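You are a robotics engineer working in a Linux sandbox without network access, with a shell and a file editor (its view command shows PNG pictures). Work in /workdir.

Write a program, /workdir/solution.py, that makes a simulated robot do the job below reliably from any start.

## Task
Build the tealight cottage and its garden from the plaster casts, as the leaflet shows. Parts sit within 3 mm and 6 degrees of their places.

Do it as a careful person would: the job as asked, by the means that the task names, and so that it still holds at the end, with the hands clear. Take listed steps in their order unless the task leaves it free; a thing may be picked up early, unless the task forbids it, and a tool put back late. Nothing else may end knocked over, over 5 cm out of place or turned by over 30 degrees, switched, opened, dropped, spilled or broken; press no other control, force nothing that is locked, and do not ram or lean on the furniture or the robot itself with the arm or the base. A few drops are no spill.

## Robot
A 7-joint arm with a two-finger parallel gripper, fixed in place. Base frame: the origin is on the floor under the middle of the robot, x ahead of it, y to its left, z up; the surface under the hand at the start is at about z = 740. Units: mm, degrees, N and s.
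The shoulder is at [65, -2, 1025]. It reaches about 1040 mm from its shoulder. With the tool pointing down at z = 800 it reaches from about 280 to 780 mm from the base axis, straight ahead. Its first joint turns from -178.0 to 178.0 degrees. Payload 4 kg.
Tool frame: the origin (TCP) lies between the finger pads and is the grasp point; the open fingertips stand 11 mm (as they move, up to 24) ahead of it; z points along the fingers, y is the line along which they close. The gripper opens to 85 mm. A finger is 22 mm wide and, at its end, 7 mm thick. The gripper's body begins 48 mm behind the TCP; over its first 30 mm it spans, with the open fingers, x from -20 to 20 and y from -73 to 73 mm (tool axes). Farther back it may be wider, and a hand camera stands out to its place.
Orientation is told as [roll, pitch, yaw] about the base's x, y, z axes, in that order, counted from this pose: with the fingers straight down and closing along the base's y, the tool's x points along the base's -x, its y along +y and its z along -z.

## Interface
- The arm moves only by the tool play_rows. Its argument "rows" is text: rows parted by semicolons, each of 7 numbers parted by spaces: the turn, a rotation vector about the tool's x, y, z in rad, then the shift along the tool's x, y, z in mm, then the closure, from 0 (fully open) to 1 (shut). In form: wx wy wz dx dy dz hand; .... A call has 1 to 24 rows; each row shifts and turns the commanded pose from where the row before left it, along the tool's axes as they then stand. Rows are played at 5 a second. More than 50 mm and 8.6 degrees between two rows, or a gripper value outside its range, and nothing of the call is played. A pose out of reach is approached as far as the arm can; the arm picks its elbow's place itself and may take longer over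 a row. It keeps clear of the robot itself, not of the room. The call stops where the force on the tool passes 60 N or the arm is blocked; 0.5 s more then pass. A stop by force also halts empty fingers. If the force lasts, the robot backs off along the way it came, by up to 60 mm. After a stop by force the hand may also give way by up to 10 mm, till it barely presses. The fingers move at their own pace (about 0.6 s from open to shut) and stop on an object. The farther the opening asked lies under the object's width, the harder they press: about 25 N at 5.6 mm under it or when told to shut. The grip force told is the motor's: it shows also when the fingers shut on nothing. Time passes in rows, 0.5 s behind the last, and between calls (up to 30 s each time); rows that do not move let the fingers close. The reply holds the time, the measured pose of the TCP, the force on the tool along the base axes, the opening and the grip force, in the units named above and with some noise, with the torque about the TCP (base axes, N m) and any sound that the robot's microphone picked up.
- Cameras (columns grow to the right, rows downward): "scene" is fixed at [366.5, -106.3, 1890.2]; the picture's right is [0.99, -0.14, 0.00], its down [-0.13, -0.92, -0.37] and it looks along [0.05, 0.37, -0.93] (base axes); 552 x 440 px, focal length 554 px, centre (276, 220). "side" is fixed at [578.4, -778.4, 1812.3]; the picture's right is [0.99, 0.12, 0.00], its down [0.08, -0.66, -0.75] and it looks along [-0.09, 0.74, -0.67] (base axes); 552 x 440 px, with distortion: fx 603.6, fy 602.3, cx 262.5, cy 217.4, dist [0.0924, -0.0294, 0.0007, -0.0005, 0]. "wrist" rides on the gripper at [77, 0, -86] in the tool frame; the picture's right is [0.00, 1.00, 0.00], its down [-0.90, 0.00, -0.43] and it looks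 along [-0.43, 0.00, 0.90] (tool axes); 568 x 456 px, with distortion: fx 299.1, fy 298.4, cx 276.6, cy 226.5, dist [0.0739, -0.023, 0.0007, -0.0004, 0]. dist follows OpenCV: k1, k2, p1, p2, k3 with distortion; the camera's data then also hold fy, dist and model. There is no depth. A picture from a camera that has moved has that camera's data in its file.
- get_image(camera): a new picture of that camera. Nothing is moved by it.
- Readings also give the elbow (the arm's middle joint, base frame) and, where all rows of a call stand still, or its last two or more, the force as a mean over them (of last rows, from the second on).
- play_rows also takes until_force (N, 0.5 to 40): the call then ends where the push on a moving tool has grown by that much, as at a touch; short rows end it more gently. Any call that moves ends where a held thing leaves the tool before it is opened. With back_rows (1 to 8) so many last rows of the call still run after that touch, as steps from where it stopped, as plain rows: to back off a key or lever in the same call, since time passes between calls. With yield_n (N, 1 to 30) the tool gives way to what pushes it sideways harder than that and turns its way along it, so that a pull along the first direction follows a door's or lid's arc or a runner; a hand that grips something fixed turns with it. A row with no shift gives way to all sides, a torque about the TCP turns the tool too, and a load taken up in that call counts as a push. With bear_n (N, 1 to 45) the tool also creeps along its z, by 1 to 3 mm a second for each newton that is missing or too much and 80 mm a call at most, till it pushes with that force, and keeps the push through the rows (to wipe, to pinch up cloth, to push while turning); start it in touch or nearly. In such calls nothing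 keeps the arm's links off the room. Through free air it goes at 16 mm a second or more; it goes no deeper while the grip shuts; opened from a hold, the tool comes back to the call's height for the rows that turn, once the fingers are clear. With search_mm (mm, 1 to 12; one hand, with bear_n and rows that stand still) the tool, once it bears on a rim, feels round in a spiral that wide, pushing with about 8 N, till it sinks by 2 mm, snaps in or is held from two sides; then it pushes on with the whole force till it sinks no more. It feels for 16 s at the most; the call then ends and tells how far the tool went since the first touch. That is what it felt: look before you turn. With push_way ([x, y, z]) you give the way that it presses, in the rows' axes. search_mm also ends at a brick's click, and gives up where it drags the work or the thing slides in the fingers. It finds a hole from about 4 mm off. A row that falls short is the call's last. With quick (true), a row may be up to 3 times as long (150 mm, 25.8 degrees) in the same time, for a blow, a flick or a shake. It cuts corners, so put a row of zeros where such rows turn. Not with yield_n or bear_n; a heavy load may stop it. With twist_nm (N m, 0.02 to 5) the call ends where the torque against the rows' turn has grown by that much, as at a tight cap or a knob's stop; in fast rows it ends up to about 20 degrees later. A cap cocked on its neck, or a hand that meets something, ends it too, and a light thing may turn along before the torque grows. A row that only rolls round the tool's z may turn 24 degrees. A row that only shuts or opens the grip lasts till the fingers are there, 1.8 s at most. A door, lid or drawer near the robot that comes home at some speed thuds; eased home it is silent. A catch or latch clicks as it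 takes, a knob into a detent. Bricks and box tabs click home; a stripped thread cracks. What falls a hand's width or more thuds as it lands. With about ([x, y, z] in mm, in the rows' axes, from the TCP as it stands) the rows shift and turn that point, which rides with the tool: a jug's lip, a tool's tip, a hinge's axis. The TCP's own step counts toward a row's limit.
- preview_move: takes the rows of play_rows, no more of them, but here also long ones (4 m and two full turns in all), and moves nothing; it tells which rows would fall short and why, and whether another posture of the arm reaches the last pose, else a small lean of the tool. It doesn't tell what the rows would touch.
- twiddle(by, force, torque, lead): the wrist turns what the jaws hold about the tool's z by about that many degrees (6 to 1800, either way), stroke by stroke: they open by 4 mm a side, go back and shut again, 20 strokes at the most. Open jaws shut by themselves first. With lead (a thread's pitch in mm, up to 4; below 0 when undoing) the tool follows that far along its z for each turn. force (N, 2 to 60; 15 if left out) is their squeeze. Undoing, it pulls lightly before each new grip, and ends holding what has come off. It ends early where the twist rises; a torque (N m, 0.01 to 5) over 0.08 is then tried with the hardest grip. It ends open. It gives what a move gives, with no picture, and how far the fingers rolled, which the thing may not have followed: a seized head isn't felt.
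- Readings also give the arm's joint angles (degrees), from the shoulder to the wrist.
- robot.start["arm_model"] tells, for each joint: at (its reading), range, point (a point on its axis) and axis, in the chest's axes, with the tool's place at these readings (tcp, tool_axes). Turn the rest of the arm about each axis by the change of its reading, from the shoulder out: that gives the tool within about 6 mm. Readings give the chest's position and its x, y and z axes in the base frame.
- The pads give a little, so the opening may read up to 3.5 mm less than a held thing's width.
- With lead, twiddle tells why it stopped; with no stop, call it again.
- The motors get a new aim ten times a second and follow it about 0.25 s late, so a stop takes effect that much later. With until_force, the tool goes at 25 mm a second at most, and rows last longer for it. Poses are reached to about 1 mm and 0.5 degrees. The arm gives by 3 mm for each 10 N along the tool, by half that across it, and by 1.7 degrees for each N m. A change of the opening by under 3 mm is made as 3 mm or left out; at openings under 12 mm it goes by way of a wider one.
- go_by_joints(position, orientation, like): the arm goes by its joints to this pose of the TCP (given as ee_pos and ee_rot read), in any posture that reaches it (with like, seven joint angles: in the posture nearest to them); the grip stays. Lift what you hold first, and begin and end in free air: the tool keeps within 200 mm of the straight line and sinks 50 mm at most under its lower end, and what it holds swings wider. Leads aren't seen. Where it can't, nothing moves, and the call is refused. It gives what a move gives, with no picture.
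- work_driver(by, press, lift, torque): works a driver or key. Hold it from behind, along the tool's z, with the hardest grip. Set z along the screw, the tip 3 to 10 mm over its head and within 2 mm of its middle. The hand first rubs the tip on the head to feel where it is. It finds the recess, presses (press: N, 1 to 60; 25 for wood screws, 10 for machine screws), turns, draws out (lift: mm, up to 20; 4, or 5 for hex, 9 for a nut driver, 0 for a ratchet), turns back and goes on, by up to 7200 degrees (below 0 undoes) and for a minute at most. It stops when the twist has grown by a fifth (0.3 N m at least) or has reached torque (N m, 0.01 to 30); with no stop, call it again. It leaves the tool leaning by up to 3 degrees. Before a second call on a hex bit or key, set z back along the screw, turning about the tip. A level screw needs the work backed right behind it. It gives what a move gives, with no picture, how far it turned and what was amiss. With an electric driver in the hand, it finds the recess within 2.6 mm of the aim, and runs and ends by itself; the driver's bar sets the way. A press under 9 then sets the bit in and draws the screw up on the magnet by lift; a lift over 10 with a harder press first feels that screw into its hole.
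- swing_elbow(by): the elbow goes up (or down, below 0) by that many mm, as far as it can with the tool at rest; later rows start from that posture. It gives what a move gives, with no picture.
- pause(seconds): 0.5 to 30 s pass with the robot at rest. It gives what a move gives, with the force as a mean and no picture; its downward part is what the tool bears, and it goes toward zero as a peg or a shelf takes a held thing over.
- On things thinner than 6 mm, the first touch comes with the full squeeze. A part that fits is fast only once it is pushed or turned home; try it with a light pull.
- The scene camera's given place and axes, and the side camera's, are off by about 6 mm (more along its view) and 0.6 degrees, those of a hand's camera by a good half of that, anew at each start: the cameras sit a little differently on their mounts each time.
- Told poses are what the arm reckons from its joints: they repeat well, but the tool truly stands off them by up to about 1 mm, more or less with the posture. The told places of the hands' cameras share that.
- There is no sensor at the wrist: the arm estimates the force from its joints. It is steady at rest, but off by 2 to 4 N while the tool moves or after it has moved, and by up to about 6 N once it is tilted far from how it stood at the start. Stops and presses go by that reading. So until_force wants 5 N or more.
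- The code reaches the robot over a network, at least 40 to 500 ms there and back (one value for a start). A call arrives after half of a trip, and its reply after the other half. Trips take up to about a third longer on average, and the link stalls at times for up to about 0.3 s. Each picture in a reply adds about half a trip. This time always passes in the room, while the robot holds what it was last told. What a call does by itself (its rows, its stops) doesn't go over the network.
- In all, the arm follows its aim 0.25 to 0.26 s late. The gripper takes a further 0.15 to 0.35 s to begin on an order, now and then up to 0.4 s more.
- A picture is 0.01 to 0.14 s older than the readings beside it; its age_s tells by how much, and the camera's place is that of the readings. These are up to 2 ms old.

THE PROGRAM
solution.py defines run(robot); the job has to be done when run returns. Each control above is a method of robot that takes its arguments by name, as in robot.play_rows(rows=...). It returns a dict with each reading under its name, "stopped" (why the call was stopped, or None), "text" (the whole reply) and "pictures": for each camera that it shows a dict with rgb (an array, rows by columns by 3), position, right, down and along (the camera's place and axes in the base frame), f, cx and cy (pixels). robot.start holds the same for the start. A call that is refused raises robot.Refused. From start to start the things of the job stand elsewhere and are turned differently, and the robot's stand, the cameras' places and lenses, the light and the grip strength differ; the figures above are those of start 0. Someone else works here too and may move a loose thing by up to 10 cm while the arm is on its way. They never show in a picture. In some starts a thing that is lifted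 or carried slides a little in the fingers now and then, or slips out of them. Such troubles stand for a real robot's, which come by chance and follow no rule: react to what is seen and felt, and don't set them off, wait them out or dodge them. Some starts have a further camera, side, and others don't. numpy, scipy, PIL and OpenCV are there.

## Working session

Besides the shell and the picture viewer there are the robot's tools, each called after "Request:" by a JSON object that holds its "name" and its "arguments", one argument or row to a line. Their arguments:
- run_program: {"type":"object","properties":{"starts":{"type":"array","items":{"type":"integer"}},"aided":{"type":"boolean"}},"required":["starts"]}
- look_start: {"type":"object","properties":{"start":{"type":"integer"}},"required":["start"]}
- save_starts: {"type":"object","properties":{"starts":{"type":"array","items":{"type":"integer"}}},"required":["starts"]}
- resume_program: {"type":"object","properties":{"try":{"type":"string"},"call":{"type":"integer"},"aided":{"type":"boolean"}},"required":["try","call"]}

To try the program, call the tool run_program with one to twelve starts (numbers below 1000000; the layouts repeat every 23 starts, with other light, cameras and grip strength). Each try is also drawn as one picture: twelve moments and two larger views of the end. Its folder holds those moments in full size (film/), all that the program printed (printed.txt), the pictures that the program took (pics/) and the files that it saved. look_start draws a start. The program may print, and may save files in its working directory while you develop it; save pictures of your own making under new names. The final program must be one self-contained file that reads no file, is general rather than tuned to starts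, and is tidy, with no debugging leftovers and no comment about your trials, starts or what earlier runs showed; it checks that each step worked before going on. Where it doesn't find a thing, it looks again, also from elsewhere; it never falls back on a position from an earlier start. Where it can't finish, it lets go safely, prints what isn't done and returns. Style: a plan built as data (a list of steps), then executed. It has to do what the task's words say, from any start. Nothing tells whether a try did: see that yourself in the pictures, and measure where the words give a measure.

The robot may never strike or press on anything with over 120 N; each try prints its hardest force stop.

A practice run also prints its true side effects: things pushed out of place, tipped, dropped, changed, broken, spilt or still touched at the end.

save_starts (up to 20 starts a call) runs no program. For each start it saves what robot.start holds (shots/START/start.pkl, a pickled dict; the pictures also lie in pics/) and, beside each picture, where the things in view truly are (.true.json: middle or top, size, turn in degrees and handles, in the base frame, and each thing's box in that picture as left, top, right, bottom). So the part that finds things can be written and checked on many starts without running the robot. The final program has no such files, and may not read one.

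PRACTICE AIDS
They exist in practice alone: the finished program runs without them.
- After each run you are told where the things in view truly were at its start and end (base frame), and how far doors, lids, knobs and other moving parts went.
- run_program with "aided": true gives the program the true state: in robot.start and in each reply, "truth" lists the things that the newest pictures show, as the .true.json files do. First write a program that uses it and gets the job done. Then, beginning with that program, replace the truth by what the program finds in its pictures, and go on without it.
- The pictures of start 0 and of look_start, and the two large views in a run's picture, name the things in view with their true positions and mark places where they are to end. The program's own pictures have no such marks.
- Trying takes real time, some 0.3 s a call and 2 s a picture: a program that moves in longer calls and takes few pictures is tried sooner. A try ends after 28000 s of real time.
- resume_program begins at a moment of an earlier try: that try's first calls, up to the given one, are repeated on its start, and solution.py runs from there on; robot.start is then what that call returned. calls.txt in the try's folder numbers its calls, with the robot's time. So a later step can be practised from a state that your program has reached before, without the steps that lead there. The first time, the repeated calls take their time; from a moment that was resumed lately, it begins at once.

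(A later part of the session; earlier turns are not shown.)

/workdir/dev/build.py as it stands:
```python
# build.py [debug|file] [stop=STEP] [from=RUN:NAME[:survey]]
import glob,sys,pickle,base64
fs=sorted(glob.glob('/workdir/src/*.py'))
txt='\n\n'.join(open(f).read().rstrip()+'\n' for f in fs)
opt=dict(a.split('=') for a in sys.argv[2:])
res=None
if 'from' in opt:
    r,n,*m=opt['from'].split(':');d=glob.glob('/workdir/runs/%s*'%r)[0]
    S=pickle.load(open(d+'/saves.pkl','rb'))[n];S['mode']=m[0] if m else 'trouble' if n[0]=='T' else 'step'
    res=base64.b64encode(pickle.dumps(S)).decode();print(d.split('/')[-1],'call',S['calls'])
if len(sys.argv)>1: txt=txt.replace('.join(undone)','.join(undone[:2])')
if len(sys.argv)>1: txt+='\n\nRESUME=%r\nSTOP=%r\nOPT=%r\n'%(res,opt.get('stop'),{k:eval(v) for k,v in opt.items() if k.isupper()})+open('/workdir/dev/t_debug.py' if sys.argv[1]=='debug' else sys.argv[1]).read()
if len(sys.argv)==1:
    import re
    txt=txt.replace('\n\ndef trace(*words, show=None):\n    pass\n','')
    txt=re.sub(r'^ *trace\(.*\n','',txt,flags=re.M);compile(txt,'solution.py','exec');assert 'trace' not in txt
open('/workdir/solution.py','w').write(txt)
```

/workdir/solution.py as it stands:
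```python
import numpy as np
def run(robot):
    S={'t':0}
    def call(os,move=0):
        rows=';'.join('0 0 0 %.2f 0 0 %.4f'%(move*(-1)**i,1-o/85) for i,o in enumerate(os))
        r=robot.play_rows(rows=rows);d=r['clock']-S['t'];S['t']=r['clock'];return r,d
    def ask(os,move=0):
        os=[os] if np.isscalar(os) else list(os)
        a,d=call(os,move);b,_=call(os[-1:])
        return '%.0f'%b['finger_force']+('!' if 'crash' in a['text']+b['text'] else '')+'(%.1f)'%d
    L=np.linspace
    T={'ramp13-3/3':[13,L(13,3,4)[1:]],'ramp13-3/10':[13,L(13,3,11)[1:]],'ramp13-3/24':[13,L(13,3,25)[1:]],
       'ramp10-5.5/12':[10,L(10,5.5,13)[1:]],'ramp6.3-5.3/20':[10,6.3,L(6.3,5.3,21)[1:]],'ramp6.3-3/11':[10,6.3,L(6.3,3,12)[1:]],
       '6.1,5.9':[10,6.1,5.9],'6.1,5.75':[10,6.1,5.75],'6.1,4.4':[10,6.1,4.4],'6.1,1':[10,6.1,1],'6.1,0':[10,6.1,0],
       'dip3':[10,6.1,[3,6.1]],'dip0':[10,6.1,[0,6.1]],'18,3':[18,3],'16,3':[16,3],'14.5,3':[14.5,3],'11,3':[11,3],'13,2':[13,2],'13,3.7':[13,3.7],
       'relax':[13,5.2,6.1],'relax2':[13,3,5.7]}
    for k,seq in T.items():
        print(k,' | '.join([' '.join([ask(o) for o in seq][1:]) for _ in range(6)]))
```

```bash
cd /workdir && python3 dev/build.py && wc -l solution.py && ls && ls tries 2>/dev/null | tail -20
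```

```text
2235 solution.py
__pycache__
dev
pics
runs
shots
solution.py
src
start0
view
```

```bash
cd /workdir && cat src/0_head.py src/c_kit.py src/d_hand.py
```

```text
"""Builds the tealight cottage and its garden.

PLAN lists the parts in the leaflet's order, with their places on the base. The hand camera first
surveys the table and finds each thing by its outline and colour. For each step the part is then
measured closely, grasped, lined up with its place by sight, let down till it touches, and checked.
After a mishap the table is surveyed anew, and the step is tried again.

Poses are 4 x 4 matrices; lengths are in mm, angles in degrees and forces in N.
"""

import contextlib
import itertools
from collections import Counter, namedtuple
from functools import cached_property, lru_cache

import cv2
import numpy as np
from scipy.spatial import ConvexHull, cKDTree
from scipy.spatial.transform import Rotation


def trace(*words, show=None):
    pass
# ---------------------------------------------------------------- the kit and the plan

TABLE = 740.0
ROUND = tuple(range(0, 360, 15))

# A way to hold a part: the axis along which the jaws close, the part's width there, the outline of
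# the faces that the pads meet (in the other two axes), spots on them to aim at, a cost, and the
# least share of the largest possible contact that will do.
Grip = namedtuple("Grip", "axis width face spots cost least", defaults=[0.3])


def patch(u, v):
    (u0, u1), (v0, v1) = span(u), span(v)
    return [(u0, v0), (u1, v0), (u1, v1), (u0, v1)]


class Kind:
    """A sort of thing.

    `tint` is its colour beside the table's, `turns` are the turns about its z that leave it the same,
    and `twins` are poses with the same outline, which only a close look tells apart. `rests` are
    the poses in which it may be stood on the table for a new grasp, the upright one first.
    """

    def __init__(self, name, solids, tint, turns=(0, 180), twins=(), grips=(), rests=(np.eye(4),), shutters=(), **looks):
        self.name, self.shape, self.tint = name, Shape(solids, **looks), np.array(tint)
        self.turns, self.twins, self.grips, self.rests, self.shutters = turns, twins, grips, rests, shutters


def wall(name, length, shutters):
    """A wall, with blue shutters at some distances from its middle."""
    spots = [(0, 46), (-14, 46), (14, 46), (-length / 2 + 9, 28), (length / 2 - 9, 28)]
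    grips = [Grip(1, 6.85, patch(length, (0, 55.4)), spots, 0.0),
             Grip(0, length, patch(6.85, (0, 55.4)), [(0, 42), (0, 28)], 1.5, 0.12),
             Grip(2, 55.4, patch(length, 6.85), [(0, 0), (-length / 4, 0), (length / 4, 0)], 1.5, 0.12)]
    on_end = shift(z=length / 2) @ turn(y=90) @ shift(z=-27.7)
    return Kind(name, [box(length, 6.85, (0, 55.4))], (-0.43, 0.0, 0.2), grips=grips, rests=(np.eye(4), on_end),
                shutters=[(side * x, z) for side in (-1, 1) for x in shutters for z in range(23, 41, 2)])


def both_sides(solid):
    return [solid, solid.moved(turn(z=180))]


BASE = Kind("base", [box(200, 162, (0, 16)), lathe([(19.6, 10.2), (19.6, 16)], 0, 23, sides=36, hole=True)]
            + [box((x - 9.3, x + 9.3), (y - 9.3, y + 9.3), (7.2, 16), hole=True) for x in (-48, 48) for y in (-9, 55)]
            + [lathe([(11.5, 8.2), (11.5, 16)], x, -33, hole=True) for x in (-78, 78)]
            + [box((x - 28.45, x + 28.45), (-70.85, -63.15), (8.2, 16), hole=True) for x in (-44, 44)],
            (-0.69, 0.3, 0.0), turns=(0,), twins=[turn(z=180)])
SLOTS = [shift(0, y, 8) for y in range(-100, 101, 40)]
RACK = Kind("rack", [box(100, 244, (2, 18))] + [box(100, (y - 4.6, y + 4.6), (8, 18), hole=True) for y in range(-100, 101, 40)],
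            (-0.4, 0.0, -0.5), step=3.0)
TEALIGHT = Kind("tealight", [lathe([(19.1, 0), (19.1, 16.5)], sides=36), lathe([(2.4, 16.5), (4.6, 23.4), (0, 34)], sides=12)],
                (-0.31, 0.0, 0.33), turns=ROUND, step=3.0, grips=[Grip(1, 38.2, patch(9, (0, 16.5)), [(0, 12)], 0.0)])
POST = Kind("post", [box(17.8, 17.8, (0, 64.6)),
                     box((5, 8.9), 8.2, (0, 64.6), hole=True), box(8.2, (5, 8.9), (0, 64.6), hole=True),
                     lathe([(2.9, 64.6), (2.9, 69.3), (1.75, 72)], sides=12)],
            (-0.4, 0.0, -0.6), turns=(0,), twins=[turn(z=a) for a in (90, 180, 270)], step=1.5,
            grips=[Grip(axis, 17.8, patch(17.8, (0, 64.6)), [(0, 52), (0, 43), (0, 33)], 0.0) for axis in (0, 1)])
SIDE_WALL = wall("side wall", 52.7, [9.6])
DOOR_WALL = wall("door wall", 84.5, [14.5, 33.5])
WINDOW_WALL = wall("window wall", 84.5, [7.6, 26.6])
DOOR = [(x, z) for x in (-4, 0, 4) for z in range(13, 32, 3)]
GABLE = Kind("gable", [prism([(-46, 0), (46, 0), (46, 7.5), (8.5, 36.7), (-8.5, 36.7), (-46, 7.5)], 18),
                       lathe([(2.95, 36.7), (2.95, 56), (1.77, 59)], sides=12)]
             + both_sides(prism([(46, 0), (46, 7.5), (50.3, 12.6), (53.1, 10.2), (51.5, 0)], 18)), (-0.44, 0.0, 0.05),
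             grips=[Grip(0, 18, [(-46, 0), (46, 0), (46, 7.5), (8.5, 36.7), (-8.5, 36.7), (-46, 7.5)], [(0, 22)], 0.0),
                    Grip(1, 5.9, patch(3, (39, 56)), [(0, 47)], 2.5)])
RIDGE = Kind("ridge", [box(123.6, 15.7, (0, 11.4))] + both_sides(lathe([(3.7, 0), (3.7, 11.4)], 48, sides=16, hole=True)),
             (-0.37, -0.03, -0.4), grips=[Grip(1, 15.7, patch(123.6, (0, 11.4)), [(0, 7)], 0.0),
                                        Grip(2, 11.4, patch(80, 15.7), [(0, 0)], 1.0)])
DORMER = [(-14, 9.5), (-3.3, 22.3), (12.5, 9.5)]
SLAB = Kind("slab", [box(123.5, 46, (4, 9.5)),
                     Solid([(x, y, z) for x in (-11, 11) for y, z in DORMER] + [(0, 0.2, 27), (0, 22.2, 9.5)])]
            + both_sides(box((32.5, 37.5), 35, (0, 4))), (-1.16, -0.24, -0.25), turns=(0,), twins=[turn(z=180)],
            grips=[Grip(0, 22, DORMER, [(-2, 15)], 0.0), Grip(1, 46, patch(123.5, (4, 9.5)), [(0, 7)], 0.5)])
POT = Kind("chimney pot", [lathe([(7.45, 0), (7.45, 19.3)]), lathe([(9, 19.3), (9, 23.9)]),
                           lathe([(3.55, 0), (3.55, 19.3)], sides=16, hole=True),
                           lathe([(3.55, 19.3), (3.55, 23.9)], sides=16, hole=True)],
           (-0.8, -0.12, -0.7), turns=ROUND, grips=[Grip(1, 18, patch(6, (19.3, 23.9)), [(0, 21.6)], 0.0)])
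FENCE = Kind("fence", [box(56, 7, (0, 11))]
             + [Solid([(x + u, y, z) for u, z in [(-3.45, 11), (3.45, 11), (3.45, 28), (0, 32), (-3.45, 28)] for y in (-3, 3)])
                for x in range(-24, 25, 12)], (-0.35, 0.0, 0.2), step=1.5,
             grips=[Grip(1, 6, patch(56, (12, 29)), [(0, 22)], 0.0),
                    Grip(0, 56, patch(6, (0, 28)), [(0, 22), (0, 8)], 0.5, 0.12)])
FIR = Kind("fir", [lathe([(10.9, 0), (10.9, 17.7)]), lathe([(12.2, 17.7), (15.2, 19.6), (10.3, 30.2)]),
                   lathe([(10.3, 30.2), (12.4, 32.2), (7.2, 42.5)]), lathe([(7.2, 42.5), (9, 44.5), (0, 60)])],
           (-0.32, 0.35, -0.9), turns=ROUND, matt=True, grips=[Grip(1, 30, patch(7, (17.6, 21.6)), [(0, 19.6)], 0.0)])
RACKED = [FENCE, SIDE_WALL, DOOR_WALL, WINDOW_WALL]
OUTERMOST = [SLAB, POT, FENCE, FIR]


class Step:
    """One part to set: its place in the base's frame, how far it slides in, the earlier steps whose
    parts carry or guide it, and the direction that it comes from (in its own frame)."""

    def __init__(self, name, kind, place, depth, guides=(), way=UP):
        self.name, self.kind, self.place, self.depth, self.guides, self.way = name, kind, place, depth, guides, way


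ROOF = shift(0, -46, 79.5) @ turn(x=38) @ shift(0, 23.9, -4)
BETWEEN_EAVE_AND_RIDGE = spin((-19, 0, 0)) @ UP
PLAN = [
    Step("tealight", TEALIGHT, flat(0, 23, 10.2, 0), 5.8),
    Step("front left post", POST, flat(-48, -9, 7.2, 0), 8.8),
    Step("front right post", POST, flat(48, -9, 7.2, 90), 8.8),
    Step("back right post", POST, flat(48, 55, 7.2, 180), 8.8),
    Step("back left post", POST, flat(-48, 55, 7.2, 270), 8.8),
    Step("window wall", WINDOW_WALL, flat(0, 55, 16, 0), 56, ("back left post", "back right post")),
    Step("left wall", SIDE_WALL, flat(-48, 23, 16, 90), 56, ("front left post", "back left post")),
    Step("right wall", SIDE_WALL, flat(48, 23, 16, 90), 56, ("front right post", "back right post")),
    Step("door wall", DOOR_WALL, flat(0, -9, 16, 0), 56, ("front left post", "front right post")),
    Step("left gable", GABLE, flat(-48, 23, 72, 0), 7.2, ("front left post", "back left post")),
    Step("right gable", GABLE, flat(48, 23, 72, 0), 7.2, ("front right post", "back right post")),
    Step("ridge", RIDGE, flat(0, 23, 108.7, 0), 22.3, ("left gable", "right gable")),
    Step("back slab", SLAB, flat(0, 23, 0, 180) @ ROOF, 8, ("left gable", "right gable"), BETWEEN_EAVE_AND_RIDGE),
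    Step("front slab", SLAB, flat(0, 23, 0, 0) @ ROOF, 8, ("left gable", "right gable"), BETWEEN_EAVE_AND_RIDGE),
    Step("left chimney pot", POT, flat(-48, 23, 120.2, 0), 11, ("left gable",)),
    Step("right chimney pot", POT, flat(48, 23, 120.2, 0), 11, ("right gable",)),
    Step("left fence", FENCE, flat(-44, -67, 8.2, 0), 7.8),
    Step("right fence", FENCE, flat(44, -67, 8.2, 0), 7.8),
    Step("left fir", FIR, flat(-78, -33, 8.2, 0), 7.8),
    Step("right fir", FIR, flat(78, -33, 8.2, 0), 7.8),
]
STEPS = {step.name: step for step in PLAN}
# ---------------------------------------------------------------- the hand and the arm

CAMERA_MOUNT = pose((76.6, 0, -86.4), spin((0, -25.5, 0)) @ spin((0, 0, 90)))
WIDEST = 85.0
PAD_WIDTH, PAD_LENGTH = 22.0, 37.3
SHIFT_STEP, TURN_STEP = 1.0, 0.5
FIRM_SQUEEZE, HARD_SQUEEZE, WEAK_JAWS = 14.0, 28.0, 19.5


def fingertips(opening):
    """How far the fingertips stand ahead of the TCP; the fingers swing on links."""
    return np.sqrt(57.5 ** 2 - (opening / 2 - 5.7) ** 2) - 33.2


def link(a, b, radius, width):
    """A bar between two pivots in y and z."""
    angles = np.arange(8) * np.pi / 4
    return prism([(y + radius * np.cos(t), z + radius * np.sin(t)) for y, z in (a, b) for t in angles], width)


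def pad_outline(opening):
    """A pad's face in the tool's x and z."""
    tip, edge = fingertips(opening), PAD_WIDTH / 2
    half = [(edge, tip - PAD_LENGTH), (edge, tip - 3.6), (edge - 1.1, tip - 1.1), (edge - 3.6, tip)]
    return np.array(half + [(-x, z) for x, z in half[::-1]])


@lru_cache(maxsize=None)
def hand_shape(opening):
    """The gripper at a whole-numbered opening, with its cameras and the wrist."""
    tip, y = fingertips(opening), opening / 2
    swing = 0.8 * (1 - opening / WIDEST)
    elbow = (30.6 + 31.5 * np.cos(swing) + 4.1 * np.sin(swing), -83.5 + 31.5 * np.sin(swing) - 4.1 * np.cos(swing))
    finger = [Solid([(x, y + thick, z) for x, z in pad_outline(opening) for thick in (0, 6.6)]),
              box(15, (y + 6.6, y + 13.5), (tip - 40, tip - 5)),
              link((y + 8, tip - 44.5), (y + 24, tip - 51), 6.5, 28),
              link((y + 25.5, tip - 51), elbow, 7.5, 26),
              link((y + 8, tip - 44.5), (13.2, -77.5), 6.5, 39)]
    body = [prism([(-16, -50), (16, -50), (-43, -85), (43, -85), (-38, -108), (38, -108)], 36),
            lathe([(38, -105), (39, -262)], sides=12), lathe([(60, -258), (60, -360)], sides=12),
            box((-55, -30), 36, (-125, -86)), box((30, 82), 94, (-170, -144)), box((35, 70), 12, (-130, -102)),
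            box(27, 27, (-28, -2)).moved(CAMERA_MOUNT)]
    return Shape(finger + [s.moved(turn(z=180)) for s in finger] + body, step=4.0)


@lru_cache(maxsize=None)
def finger_screen(opening):
    """The fingers, slightly enlarged, as they block the hand camera's view."""
    solids = hand_shape(opening).solids[:11]
    return Shape([Solid(s.points + 0.7 * np.sign(s.points - s.points.mean(0))) for s in solids])


# The stretch left in the arm, the wrist's distance from the first axis and its angle from straight ahead,
# the elbow's height, the wrist's bend (in all, and in the arm's plane) and the last joint's roll.
Posture = namedtuple("Posture", "slack radius swing elbow bend nod roll")


class Trouble(Exception):
    """A step has gone wrong in a way that a fresh look and another attempt may mend; `thing` is the one at fault."""

    def __init__(self, words, thing=None):
        super().__init__(words)
        self.thing = thing


class Arm:
    """Moves the tool, and keeps its last measured pose."""

    def __init__(self, robot):
        self.robot = robot
        model = robot.start["arm_model"]
        joints = np.array(model["point"]) + robot.start["chest position"]
        self.shoulder = np.r_[joints[0, :2], joints[1, 2]]
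        self.upper, self.fore = np.linalg.norm(joints[3] - joints[1]), np.linalg.norm(joints[5] - joints[3])
        self.wrist = np.linalg.norm(np.subtract(model["tcp"], model["point"][5]))
        self.correction = np.eye(4)
        self.bias = np.zeros(3)
        self.closure, self.strength = 0.0, np.inf
        self.note(robot.start)

    def note(self, reply):
        self.pose = pose(np.array(reply["ee_pos"]) + self.bias, from_euler(reply["ee_rot"]))
        self.opening, self.squeeze = reply["opening"], reply["finger_force"]
        _, upright, swivel, _, _, bend, self.roll = reply["joint angles"]
        self.twisted = upright < -30 or abs(swivel) > 70 or bend < 5 or "near the robot" in (reply.get("stopped") or "")
        self.elbow = reply["elbow"][2]

    def look(self):
        """A picture from the hand; it also tells the tool's pose more finely than the readings do."""
        view = View(self.robot.get_image(camera="wrist")["pictures"]["wrist"], self.correction)
        view.tool, view.opening = view.told @ inv(CAMERA_MOUNT), self.opening
        view.screens = [(finger_screen(int(round(self.opening))), view.tool)]
        self.bias = self.bias + view.tool[:3, 3] - self.pose[:3, 3]
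        self.pose = view.tool
        return view

    def posture(self, T):
        """How the arm stands at some poses, with its elbow up."""
        T = np.asarray(T)
        z = T[..., :3, 2]
        span = T[..., :3, 3] - self.wrist * z - self.shoulder
        length = np.linalg.norm(span, axis=-1, keepdims=True)
        along = span / length
        above = unit(UP - along * along[..., 2:])
        cosine = np.clip((self.fore ** 2 + length ** 2 - self.upper ** 2) / (2 * self.fore * length), -1, 1)
        forearm = along * cosine - above * np.sqrt(1 - cosine ** 2)
        hinge = np.cross(forearm, z)
        straight = (forearm * z).sum(-1)
        return Posture(slack=self.upper + self.fore - length[..., 0],
                       radius=np.linalg.norm(span[..., :2], axis=-1),
                       swing=np.degrees(np.abs(np.arctan2(span[..., 1], span[..., 0]))),
                       elbow=self.shoulder[2] + span[..., 2] - self.fore * forearm[..., 2],
                       bend=np.degrees(np.arccos(np.clip(straight, -1, 1))),
                       nod=np.degrees(np.arctan2((hinge * np.cross(above, along)).sum(-1), straight)),
                       roll=np.degrees(np.arctan2((hinge * T[..., :3, 0]).sum(-1), -(hinge * T[..., :3, 1]).sum(-1))))

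    def strain(self, T):
        """How awkward poses are for the arm: 0 if easy, infinite if out of its reach or apt to flip the wrist."""
        slack, radius, swing, _, bend, nod, roll = self.posture(T)
        cost = (np.maximum(35 - slack, 0) / 30 + np.maximum(np.abs(roll) - 130, 0) / 30 + np.maximum(swing - 92, 0) / 12
                + np.maximum(bend - 100, 0) / 15 + np.maximum(32 - nod, 0) / 12)
        beyond = (slack < 7) | (slack > 460) | (radius < 130) | (swing > 118) | (bend > 113) | (nod < 12) | (np.abs(roll) > 165)
        return np.where(beyond, np.inf, cost)

    def polar(self, T, roll=None):
        """A pose as azimuth, radius, height, the tool's lean (two numbers) and its twist."""
        v = T[:3, 3] - self.shoulder
        local = spin((0, 0, -heading(v))) @ T[:3, :3]
        tilt = unit(np.cross(-UP, local[:, 2])) * np.degrees(np.arccos(np.clip(-local[2, 2], -1, 1)))
        twist = heading((spin(-tilt) @ local)[:, 0])
        roll = float(self.posture(T).roll) if roll is None else roll
        return np.array([heading(v), np.hypot(*v[:2]), T[2, 3], tilt[0], tilt[1], roll + wrap(twist - roll)])

    def from_polar(self, q):
        around = spin((0, 0, q[0]))
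        return pose(np.r_[self.shoulder[:2] + q[1] * around[:2, 0], q[2]],
                    around @ spin((q[3], q[4], 0)) @ spin((0, 0, q[5] + 180)) @ TOOL_DOWN)

    def arc(self, start, goal, roll=None, pace=1.0):
        """Poses round the robot from one pose to another, which keep the last joint within its range."""
        a, b = self.polar(start, roll), self.polar(goal)
        d = b - a
        distance = np.linalg.norm([np.radians(d[0]) * max(a[1], b[1]), d[1], d[2]])
        angle = abs(d[0] + d[5]) + 2 * np.hypot(d[3], d[4]) + abs(d[0]) * np.radians(max(np.hypot(*a[3:5]), np.hypot(*b[3:5])))
        return [self.from_polar(a + d * t) for t in eased(max(distance / 45, angle / 7.8) / pace)]

    def within_reach(self, T):
        """The pose, drawn toward the robot and tipped outward as far as the arm's length and its wrist require."""
        inward = unit((self.shoulder - T[:3, 3]) * (1, 1, 0))
        for _ in range(4):
            slack, _, _, _, bend, _, _ = self.posture(T)
            T = shift(*inward * max(9 - slack, 0)) @ about(T[:3, 3], 0.6 * max(bend - 114, 0) * np.cross(UP, inward)) @ T
        return T

    def rows(self, start, poses):
        """The text of the rows; what rounding takes from one row is given to the next."""
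        rows = []
        for T in poses:
            d = offset(start, T)
            way, turned = d[:3].round(1), np.radians(d[3:]).round(3)
            start = start @ nudge(np.r_[way, np.degrees(turned)])
            rows.append("%.3f %.3f %.3f %.1f %.1f %.1f %.3f" % (*turned, *way, self.closure))
        return ";".join(rows)

    def play(self, poses, rest=0, **options):
        """Runs through poses and stands still for some rows. Returns why the arm stopped early, if it did."""
        start = self.pose
        poses = list(poses) + [(list(poses) or [start])[-1]] * rest
        for chunk in np.array_split(np.arange(len(poses)), -(-len(poses) // 24)):
            part = [poses[i] for i in chunk]
            reply = self.robot.play_rows(rows=self.rows(start, part), **options)
            self.note(reply)
            start = part[-1]
            if reply["stopped"]:
                return reply["stopped"]
            if not options and self.short_of(start):
                self.raise_elbow()
                self.note(self.robot.play_rows(rows=self.rows(self.pose, line(self.pose, start, 15)[:24])))
                if self.short_of(start):
                    return "fell short"
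        return None

    def short_of(self, goal):
        miss = offset(goal, self.pose)
        return np.linalg.norm(miss[:3]) > 12 or np.linalg.norm(miss[3:]) > 4

    def move(self, poses, rest=1, **options):
        stopped = self.play(poses, rest, **options)
        if stopped:
            raise Trouble(f"the arm stopped: {stopped}")

    def nearest(self, goal, points, weights, way):
        """The arm moves by whole steps only. This is the pose among them that best brings some points on the
        tool onto the lines through their goals; a slight lean makes up for a fraction of a step."""
        now, wanted = euler(self.pose), apply(goal, points)
        steps = np.round(wrap(euler(goal) - now) / TURN_STEP) + list(itertools.product(range(-2, 3), repeat=3))
        options = []
        for angles in now + TURN_STEP * steps:
            T = pose(self.pose[:3, 3], from_euler(angles))
            needed = np.average(wanted - apply(T, points), axis=0, weights=weights)
            T = shift(*np.round(needed / SHIFT_STEP) * SHIFT_STEP) @ T
            options.append((stray(T, goal, points, weights, way) ** 2 + (0.12 * np.linalg.norm(offset(goal, T)[3:])) ** 2, T))
        return min(options, key=lambda option: option[0])[1]

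    def jaws(self, opening):
        self.closure = float(np.clip(1 - opening / WIDEST, 0, 1))
        self.play([], rest=1)
        self.play([], rest=1)

    def gauge_strength(self):
        """Shuts the empty jaws to learn how strong they are."""
        self.jaws(0)
        self.strength = self.squeeze
        self.jaws(WIDEST)

    def grip(self, width):
        """Closes on a part. Strong jaws would crush plaster: they touch it first and then tighten by steps,
        and start over if the squeeze has turned out hard."""
        if self.strength < WEAK_JAWS:
            return self.jaws(0)
        for attempt in range(4):
            if attempt:
                self.jaws(width + 3)
            for under in (0.8, 2.4, 4.0, 5.6, width):
                self.jaws(width - under)
                if self.squeeze > FIRM_SQUEEZE:
                    break
            if self.squeeze < HARD_SQUEEZE or not self.holds(width):
                return

    @property
    def carries(self):
        return self.squeeze > FIRM_SQUEEZE / 3 and self.opening > 2

    def holds(self, width):
        return self.carries and abs(self.opening + 1 - width) < 4

    def raise_elbow(self):
        """The elbow drifts sideways as the arm moves; this puts it back up."""
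        sag = float(self.posture(self.pose).elbow - self.elbow)
        if sag > 8:
            self.note(self.robot.swing_elbow(by=round(sag) + 10))
            trace("elbow", round(sag), round(float(self.posture(self.pose).elbow - self.elbow)))

    def unwind(self):
        """Brings an arm that has got into a twisted posture back to a plain one, high over the table."""
        azimuth = np.clip(self.polar(self.pose)[0], -75, 75)
        for radius in (480, 400, 560, 480):
            T = self.from_polar([azimuth, radius, 1120, 0, 0, 0])
            with contextlib.suppress(self.robot.Refused):
                return self.note(self.robot.go_by_joints(position=T[:3, 3].tolist(), orientation=euler(T).tolist(),
                                                         like=[azimuth, 20, 0, 75, 0, 85, 0]))
            self.raise_elbow()
            self.play(self.arc(self.pose, T, self.roll)[:6], rest=1)
        raise Trouble("the arm is stuck in its posture")


def euler(T):
    return Rotation.from_matrix(T[:3, :3] @ TOOL_DOWN).as_euler("xyz", degrees=True)


def from_euler(angles):
    return Rotation.from_euler("xyz", angles, degrees=True).as_matrix() @ TOOL_DOWN


def stray(T, goal, points, weights, way):
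    """How far some points on the tool lie beside the lines through their goals, as a root mean square."""
    beside = np.cross(apply(T, points) - apply(goal, points), way)
    return np.sqrt(np.average((beside ** 2).sum(1), weights=weights))


def line(start, goal, step=25.0):
    d = offset(start, goal)
    rows = max(np.linalg.norm(d[:3]) / step, np.linalg.norm(d[3:]) / 6)
    return [start @ nudge(d * t) for t in eased(rows)] if rows > 0.01 else []


def eased(rows):
    """Shares of a way, row by row, that start and end softly; no step is longer than 1 / rows."""
    count = int(np.ceil(rows))
    steps = np.ones(max(count, 1)) if count < 2 else np.r_[0.3, 0.7, np.ones(count - 2), 0.65, 0.35, 0.1]
    return np.cumsum(steps) / steps.sum()
```

```bash
cd /workdir && cat src/f_plan.py
```

```text
# ---------------------------------------------------------------- choosing grasps and ways

LEAST_GAP, EASY_GAP, TRAVEL_GAP = 1.0, 6.0, 12.0
JAW_PLAY = 12
PUSH = 40.0
SURROUNDINGS = np.array([spin((0, 0, angle)) @ (35, 0, 0) for angle in range(0, 360, 45)])
TABLE_TOP = Thing(None, np.eye(4), Shape([box(4000, 4000, (0, TABLE))]))


def blocks(shape, T):
    return [(apply(T, s.points), s.planes[:, :3] @ T[:3, :3].T, s.ways @ T[:3, :3].T) for s in shape.material]


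def separation(a, b, sweep, enough):
    """At least how far apart two convex blocks stay while the first one is swept along."""
    def along(axes):
        pa, pb, moved = a[0] @ axes.T, b[0] @ axes.T, axes @ sweep
        return np.maximum(pb.min(0) - pa.max(0) - np.maximum(moved, 0), pa.min(0) + np.minimum(moved, 0) - pb.max(0)).max()

    apart = along(np.vstack([a[1], b[1]]))
    if apart < enough:
        axes = np.cross(np.vstack([a[2], unit(sweep)])[:, None], np.vstack([a[2], b[2]])).reshape(-1, 3)
        apart = max(apart, along(unit(np.vstack([axes, b[0].mean(0) - a[0].mean(0)]))))
    return apart


class Room:
    """Things that a moving body has to keep clear of."""

    def __init__(self, things):
        self.things = things
        self.blocks = [block for thing in things for block in blocks(*thing.body)]
        self.low = np.array([block[0].min(0) for block in self.blocks])
        self.high = np.array([block[0].max(0) for block in self.blocks])

    def gap(self, shape, T, sweep=STILL, enough=EASY_GAP):
        least = enough
        for block in blocks(shape, T):
            low, high = block[0].min(0) + np.minimum(sweep, 0), block[0].max(0) + np.maximum(sweep, 0)
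            for k in np.flatnonzero(((self.low < high + least) & (self.high > low - least)).all(axis=1)):
                least = min(least, separation(block, self.blocks[k], sweep, least))
                if least < LEAST_GAP:
                    return least
        return least

    @cached_property
    def feet(self):
        """The things' outlines as seen from above."""
        return [cv2.convexHull(apply(t.T, t.shape.corners)[:, :2].astype(np.float32)) for t in self.things if t is not TABLE_TOP]

    def hides(self, tool, points):
        """The share of some points that the hand camera can't see from a pose of the tool."""
        eye = apply(tool, CAMERA_MOUNT[:3, 3])
        return np.any([t.shape.hides(apply(inv(t.T), eye), apply(inv(t.T), points)) for t in self.things], axis=0).mean()


class Grasp:
    """The tool's pose in a part's frame, the part's width there, and the middle of the contact (tool frame)."""

    def __init__(self, kind, tool, width, contact, cost=0.0):
        self.kind, self.tool, self.width, self.contact, self.cost = kind, tool, width, contact, cost
        self.opening = int(min(width + JAW_PLAY, WIDEST))

    @cached_property
    def fits(self):
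        """Whether the hand gets round the part without touching it."""
        part = Room([Thing(self.kind, np.eye(4))])
        return all(part.gap(hand_shape(o), self.tool, -80 * self.tool[:3, 2], 2.0) >= LEAST_GAP
                   for o in (self.opening, int(self.width + 4)))


@lru_cache(maxsize=None)
def grasps(kind):
    """Many ways to lay the pads on a part; those with a small or lopsided contact cost more."""
    found = []
    for grip in kind.grips:
        if grip.width > WIDEST - 6:
            continue
        closing, plane = np.eye(3)[grip.axis], np.delete(np.eye(3), grip.axis, axis=0)
        face, pad, between, family = np.float32(grip.face), pad_outline(grip.width), kind.shape.centre * closing, []
        for angle, (rank, spot), deep, aside in itertools.product(
                np.radians(np.arange(0, 360, 10)), enumerate(grip.spots), (1, 2.5, 4, 5.5, 7.5, 10, 14), (0, -4, 4, -8, 8)):
            ahead, across = np.array([np.sin(angle), np.cos(angle)]), np.array([np.cos(angle), -np.sin(angle)])
            origin = spot + ahead * (deep - fingertips(grip.width)) + across * aside
            area, overlap = cv2.intersectConvexConvex(np.float32(origin + pad @ [across, ahead]), face)
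            if area > 10:
                family.append((min(area, 380), origin, ahead @ plane, overlap.reshape(-1, 2).mean(0),
                               0.25 * rank + 0.02 * abs(aside) + 0.01 * abs(deep - 9)))
        most = max(member[0] for member in family)
        for (area, origin, z, middle, cost), side in itertools.product(family, (1, -1)):
            if area > grip.least * most:
                tool = pose(between + origin @ plane, np.array([np.cross(side * closing, z), side * closing, z]).T)
                found.append(Grasp(kind, tool, grip.width, apply(inv(tool), between + middle @ plane),
                                   grip.cost + cost + 3 * (1 - area / most) ** 1.5))
    return found


class Station:
    """Where a part is taken or left: its poses there (any will do), the way it is drawn out, and what stands around.

    The tool may lean by about `easy_lean` degrees before that costs much. At the end of the arm's
    reach, the part itself may be tipped toward the robot by one of `tips`, about its point `pivot`;
    the open hand then also has to clear the part as it `stands`.
    """

    def __init__(self, arm, room, poses, lift, easy_lean, tips=(), pivot=STILL, stands=None):
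        self.arm, self.room, self.lift, self.easy_lean, self.stands = arm, room, lift, easy_lean, stands
        outward = (poses[0][:3, 3] - arm.shoulder) * (1, 1, 0)
        tips = [0, *tips] if np.linalg.norm(outward) > arm.upper + arm.fore - 60 and len(poses) <= 4 else [0]
        self.poses = np.array([about(apply(T, pivot), tip * np.cross(unit(outward), UP)) @ T for tip in tips for T in poses])
        self.costs = np.repeat([tip and 0.8 + 0.25 * tip for tip in tips], len(poses))

    def estimate(self, options):
        """Costs by reach, lean and turn alone, for each of some grasps (rows) and each of the poses (columns)."""
        T = self.poses[None] @ np.array([grasp.tool for grasp in options])[:, None]
        widths = np.array([int(grasp.width) for grasp in options])
        leaning = np.degrees(np.arccos(np.clip(-T[..., 2, 2], -1, 1)))
        free = leaning < 62
        for width in set(widths):
            some, corners = free & (widths == width)[:, None], hand_shape(width).corners
            lowest = (T[some][:, 2, :3] @ corners[ConvexHull(corners).vertices].T).min(1) + T[some][:, 2, 3]
            free[some] = lowest > TABLE + LEAST_GAP
        T, costs = T[free], np.where(free, self.costs + (leaning / self.easy_lean) ** 2, np.inf)
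        turning = np.linalg.norm(T[:, :3, :3] - self.arm.pose[:3, :3], axis=(1, 2))
        liftable = self.arm.posture(shift(*self.lift) @ T).slack > 5
        costs[free] += np.where(liftable, self.arm.strain(T) + np.minimum(turning / 2, 0.15), np.inf)
        return costs

    def choose(self, grasp, estimates, limit=np.inf):
        """The cheapest pose at which the hand has room with this grasp, and its cost."""
        best = (limit, None)
        for k in np.argsort(estimates):
            if estimates[k] >= best[0]:
                break
            T = self.poses[k] @ grasp.tool
            gap = self.room.gap(hand_shape(int(grasp.width)), T, self.lift)
            if gap >= LEAST_GAP:
                gap = self.room.gap(hand_shape(grasp.opening), T, -70 * T[:3, 2], gap)
            if gap >= LEAST_GAP and self.costs[k] and self.stands:
                gap = min(gap, 3 * Room([self.stands]).gap(hand_shape(grasp.opening), T, -70 * T[:3, 2], 2.0) - 2 * LEAST_GAP)
            if gap >= LEAST_GAP:
                middle = apply(self.poses[k], grasp.kind.shape.centre) + 0.2 * self.lift
                blind = self.room.hides(T, [middle]) + self.room.hides(T, middle + SURROUNDINGS)
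                cost = estimates[k] + 1.2 * (1 - gap / EASY_GAP) ** 2 + 1.5 * blind
                if cost < best[0]:
                    best = (cost, self.poses[k])
        return best

    def suit(self, grasp):
        return self.choose(grasp, self.estimate([grasp])[0])


Move = namedtuple("Move", "cost grasp source target")


def best_move(kind, source, target, limit):
    """The cheapest grasp that serves at both stations, or None if all cost more than the limit."""
    options = grasps(kind)
    here, there = source.estimate(options), target.estimate(options)
    bounds = here.min(1) + there.min(1) + [grasp.cost for grasp in options]
    best = None
    for n in np.argsort(bounds):
        grasp = options[n]
        if bounds[n] >= limit - 0.1:
            break
        end_cost, end = target.choose(grasp, there[n], limit - grasp.cost - here[n].min())
        start_cost, start = source.choose(grasp, here[n], limit - grasp.cost - end_cost) if end is not None else (0, None)
        if start is not None and grasp.fits:
            limit = grasp.cost + start_cost + end_cost
            best = Move(limit, grasp, start, end)
    return best


def best_push(arm, thing, room, outline):
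    """The first and last pose of a level stroke with the shut fingers that brings a part toward open space, or None."""
    hand, part, options = hand_shape(0), Room([thing]), []
    neighbours = Room([other for other in room.things if other is not TABLE_TOP and other.kind is not RACK])
    for angle in range(0, 360, 10):
        way = spin((0, 0, angle))[:, 0]
        pushed = Thing(thing.kind, shift(*PUSH * way) @ thing.T)
        if cv2.pointPolygonTest(outline, pushed.centre[:2].tolist(), True) < thing.shape.radius + 30:
            continue
        if room.gap(thing.shape, shift(*5 * way + 3 * UP) @ thing.T, PUSH * way) < -1.5:
            continue
        cost = abs(arm.polar(pushed.T)[1] - 520) / 100 - neighbours.gap(*pushed.body, enough=20) / 5
        for twist, height in itertools.product(range(0, 360, 90), (0, 8)):
            over = pose(thing.centre + (fingertips(0) + height - 2) * UP, spin((0, 0, angle + twist)) @ TOOL_DOWN)
            back = next(far for far in itertools.count(10, 3) if part.gap(hand, shift(*-far * way) @ over, 80 * UP) > 3)
            start = shift(*-back * way) @ over
            meets = part.gap(hand, start, 10 * way) < LEAST_GAP
            if meets and all(room.gap(hand, start, sweep) > LEAST_GAP for sweep in (80 * UP, PUSH * way)):
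                options.append((cost + arm.strain(start) + height / 20, (start, shift(*PUSH * way) @ start)))
    cost, stroke = min(options, key=lambda option: option[0], default=(np.inf, None))
    return stroke if np.isfinite(cost) else None


def clear_way(path, bodies, room, margin):
    """Whether bodies that ride on the tool keep a margin all along a path."""
    return all(room.gap(shape, a @ T, b[:3, 3] - a[:3, 3], margin) >= margin
               for a, b in zip(path, path[1:] + path[-1:]) for shape, T in bodies)


def route(arm, goal, bodies, room, pace):
    """The lowest way from the tool's pose to a goal: up, round the robot, and down.

    A long way also stays above any loose thing, which may have been moved since it was seen.
    """
    start = arm.pose
    if np.linalg.norm((goal - start)[:2, 3]) > 60:
        room = Room(room.things + [Thing(None, shift(z=LOOSE_HEIGHT - TRAVEL_GAP / 2), TABLE_TOP.shape)])
    for level in min(start[2, 3], goal[2, 3]) + np.r_[0:120:20, 120:400:35]:
        a, b = (arm.within_reach(shift(z=level - T[2, 3]) @ T) if level > T[2, 3] else T for T in (start, goal))
        arc = [arm.within_reach(T) for T in arm.arc(a, b, arm.roll, pace)]
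        if clear_way([a] + arc, bodies, room, TRAVEL_GAP):
            return line(start, a, 30 * pace) + arc + line(arc[-1], goal, 30 * pace)
    raise Trouble("there is no clear way")
```

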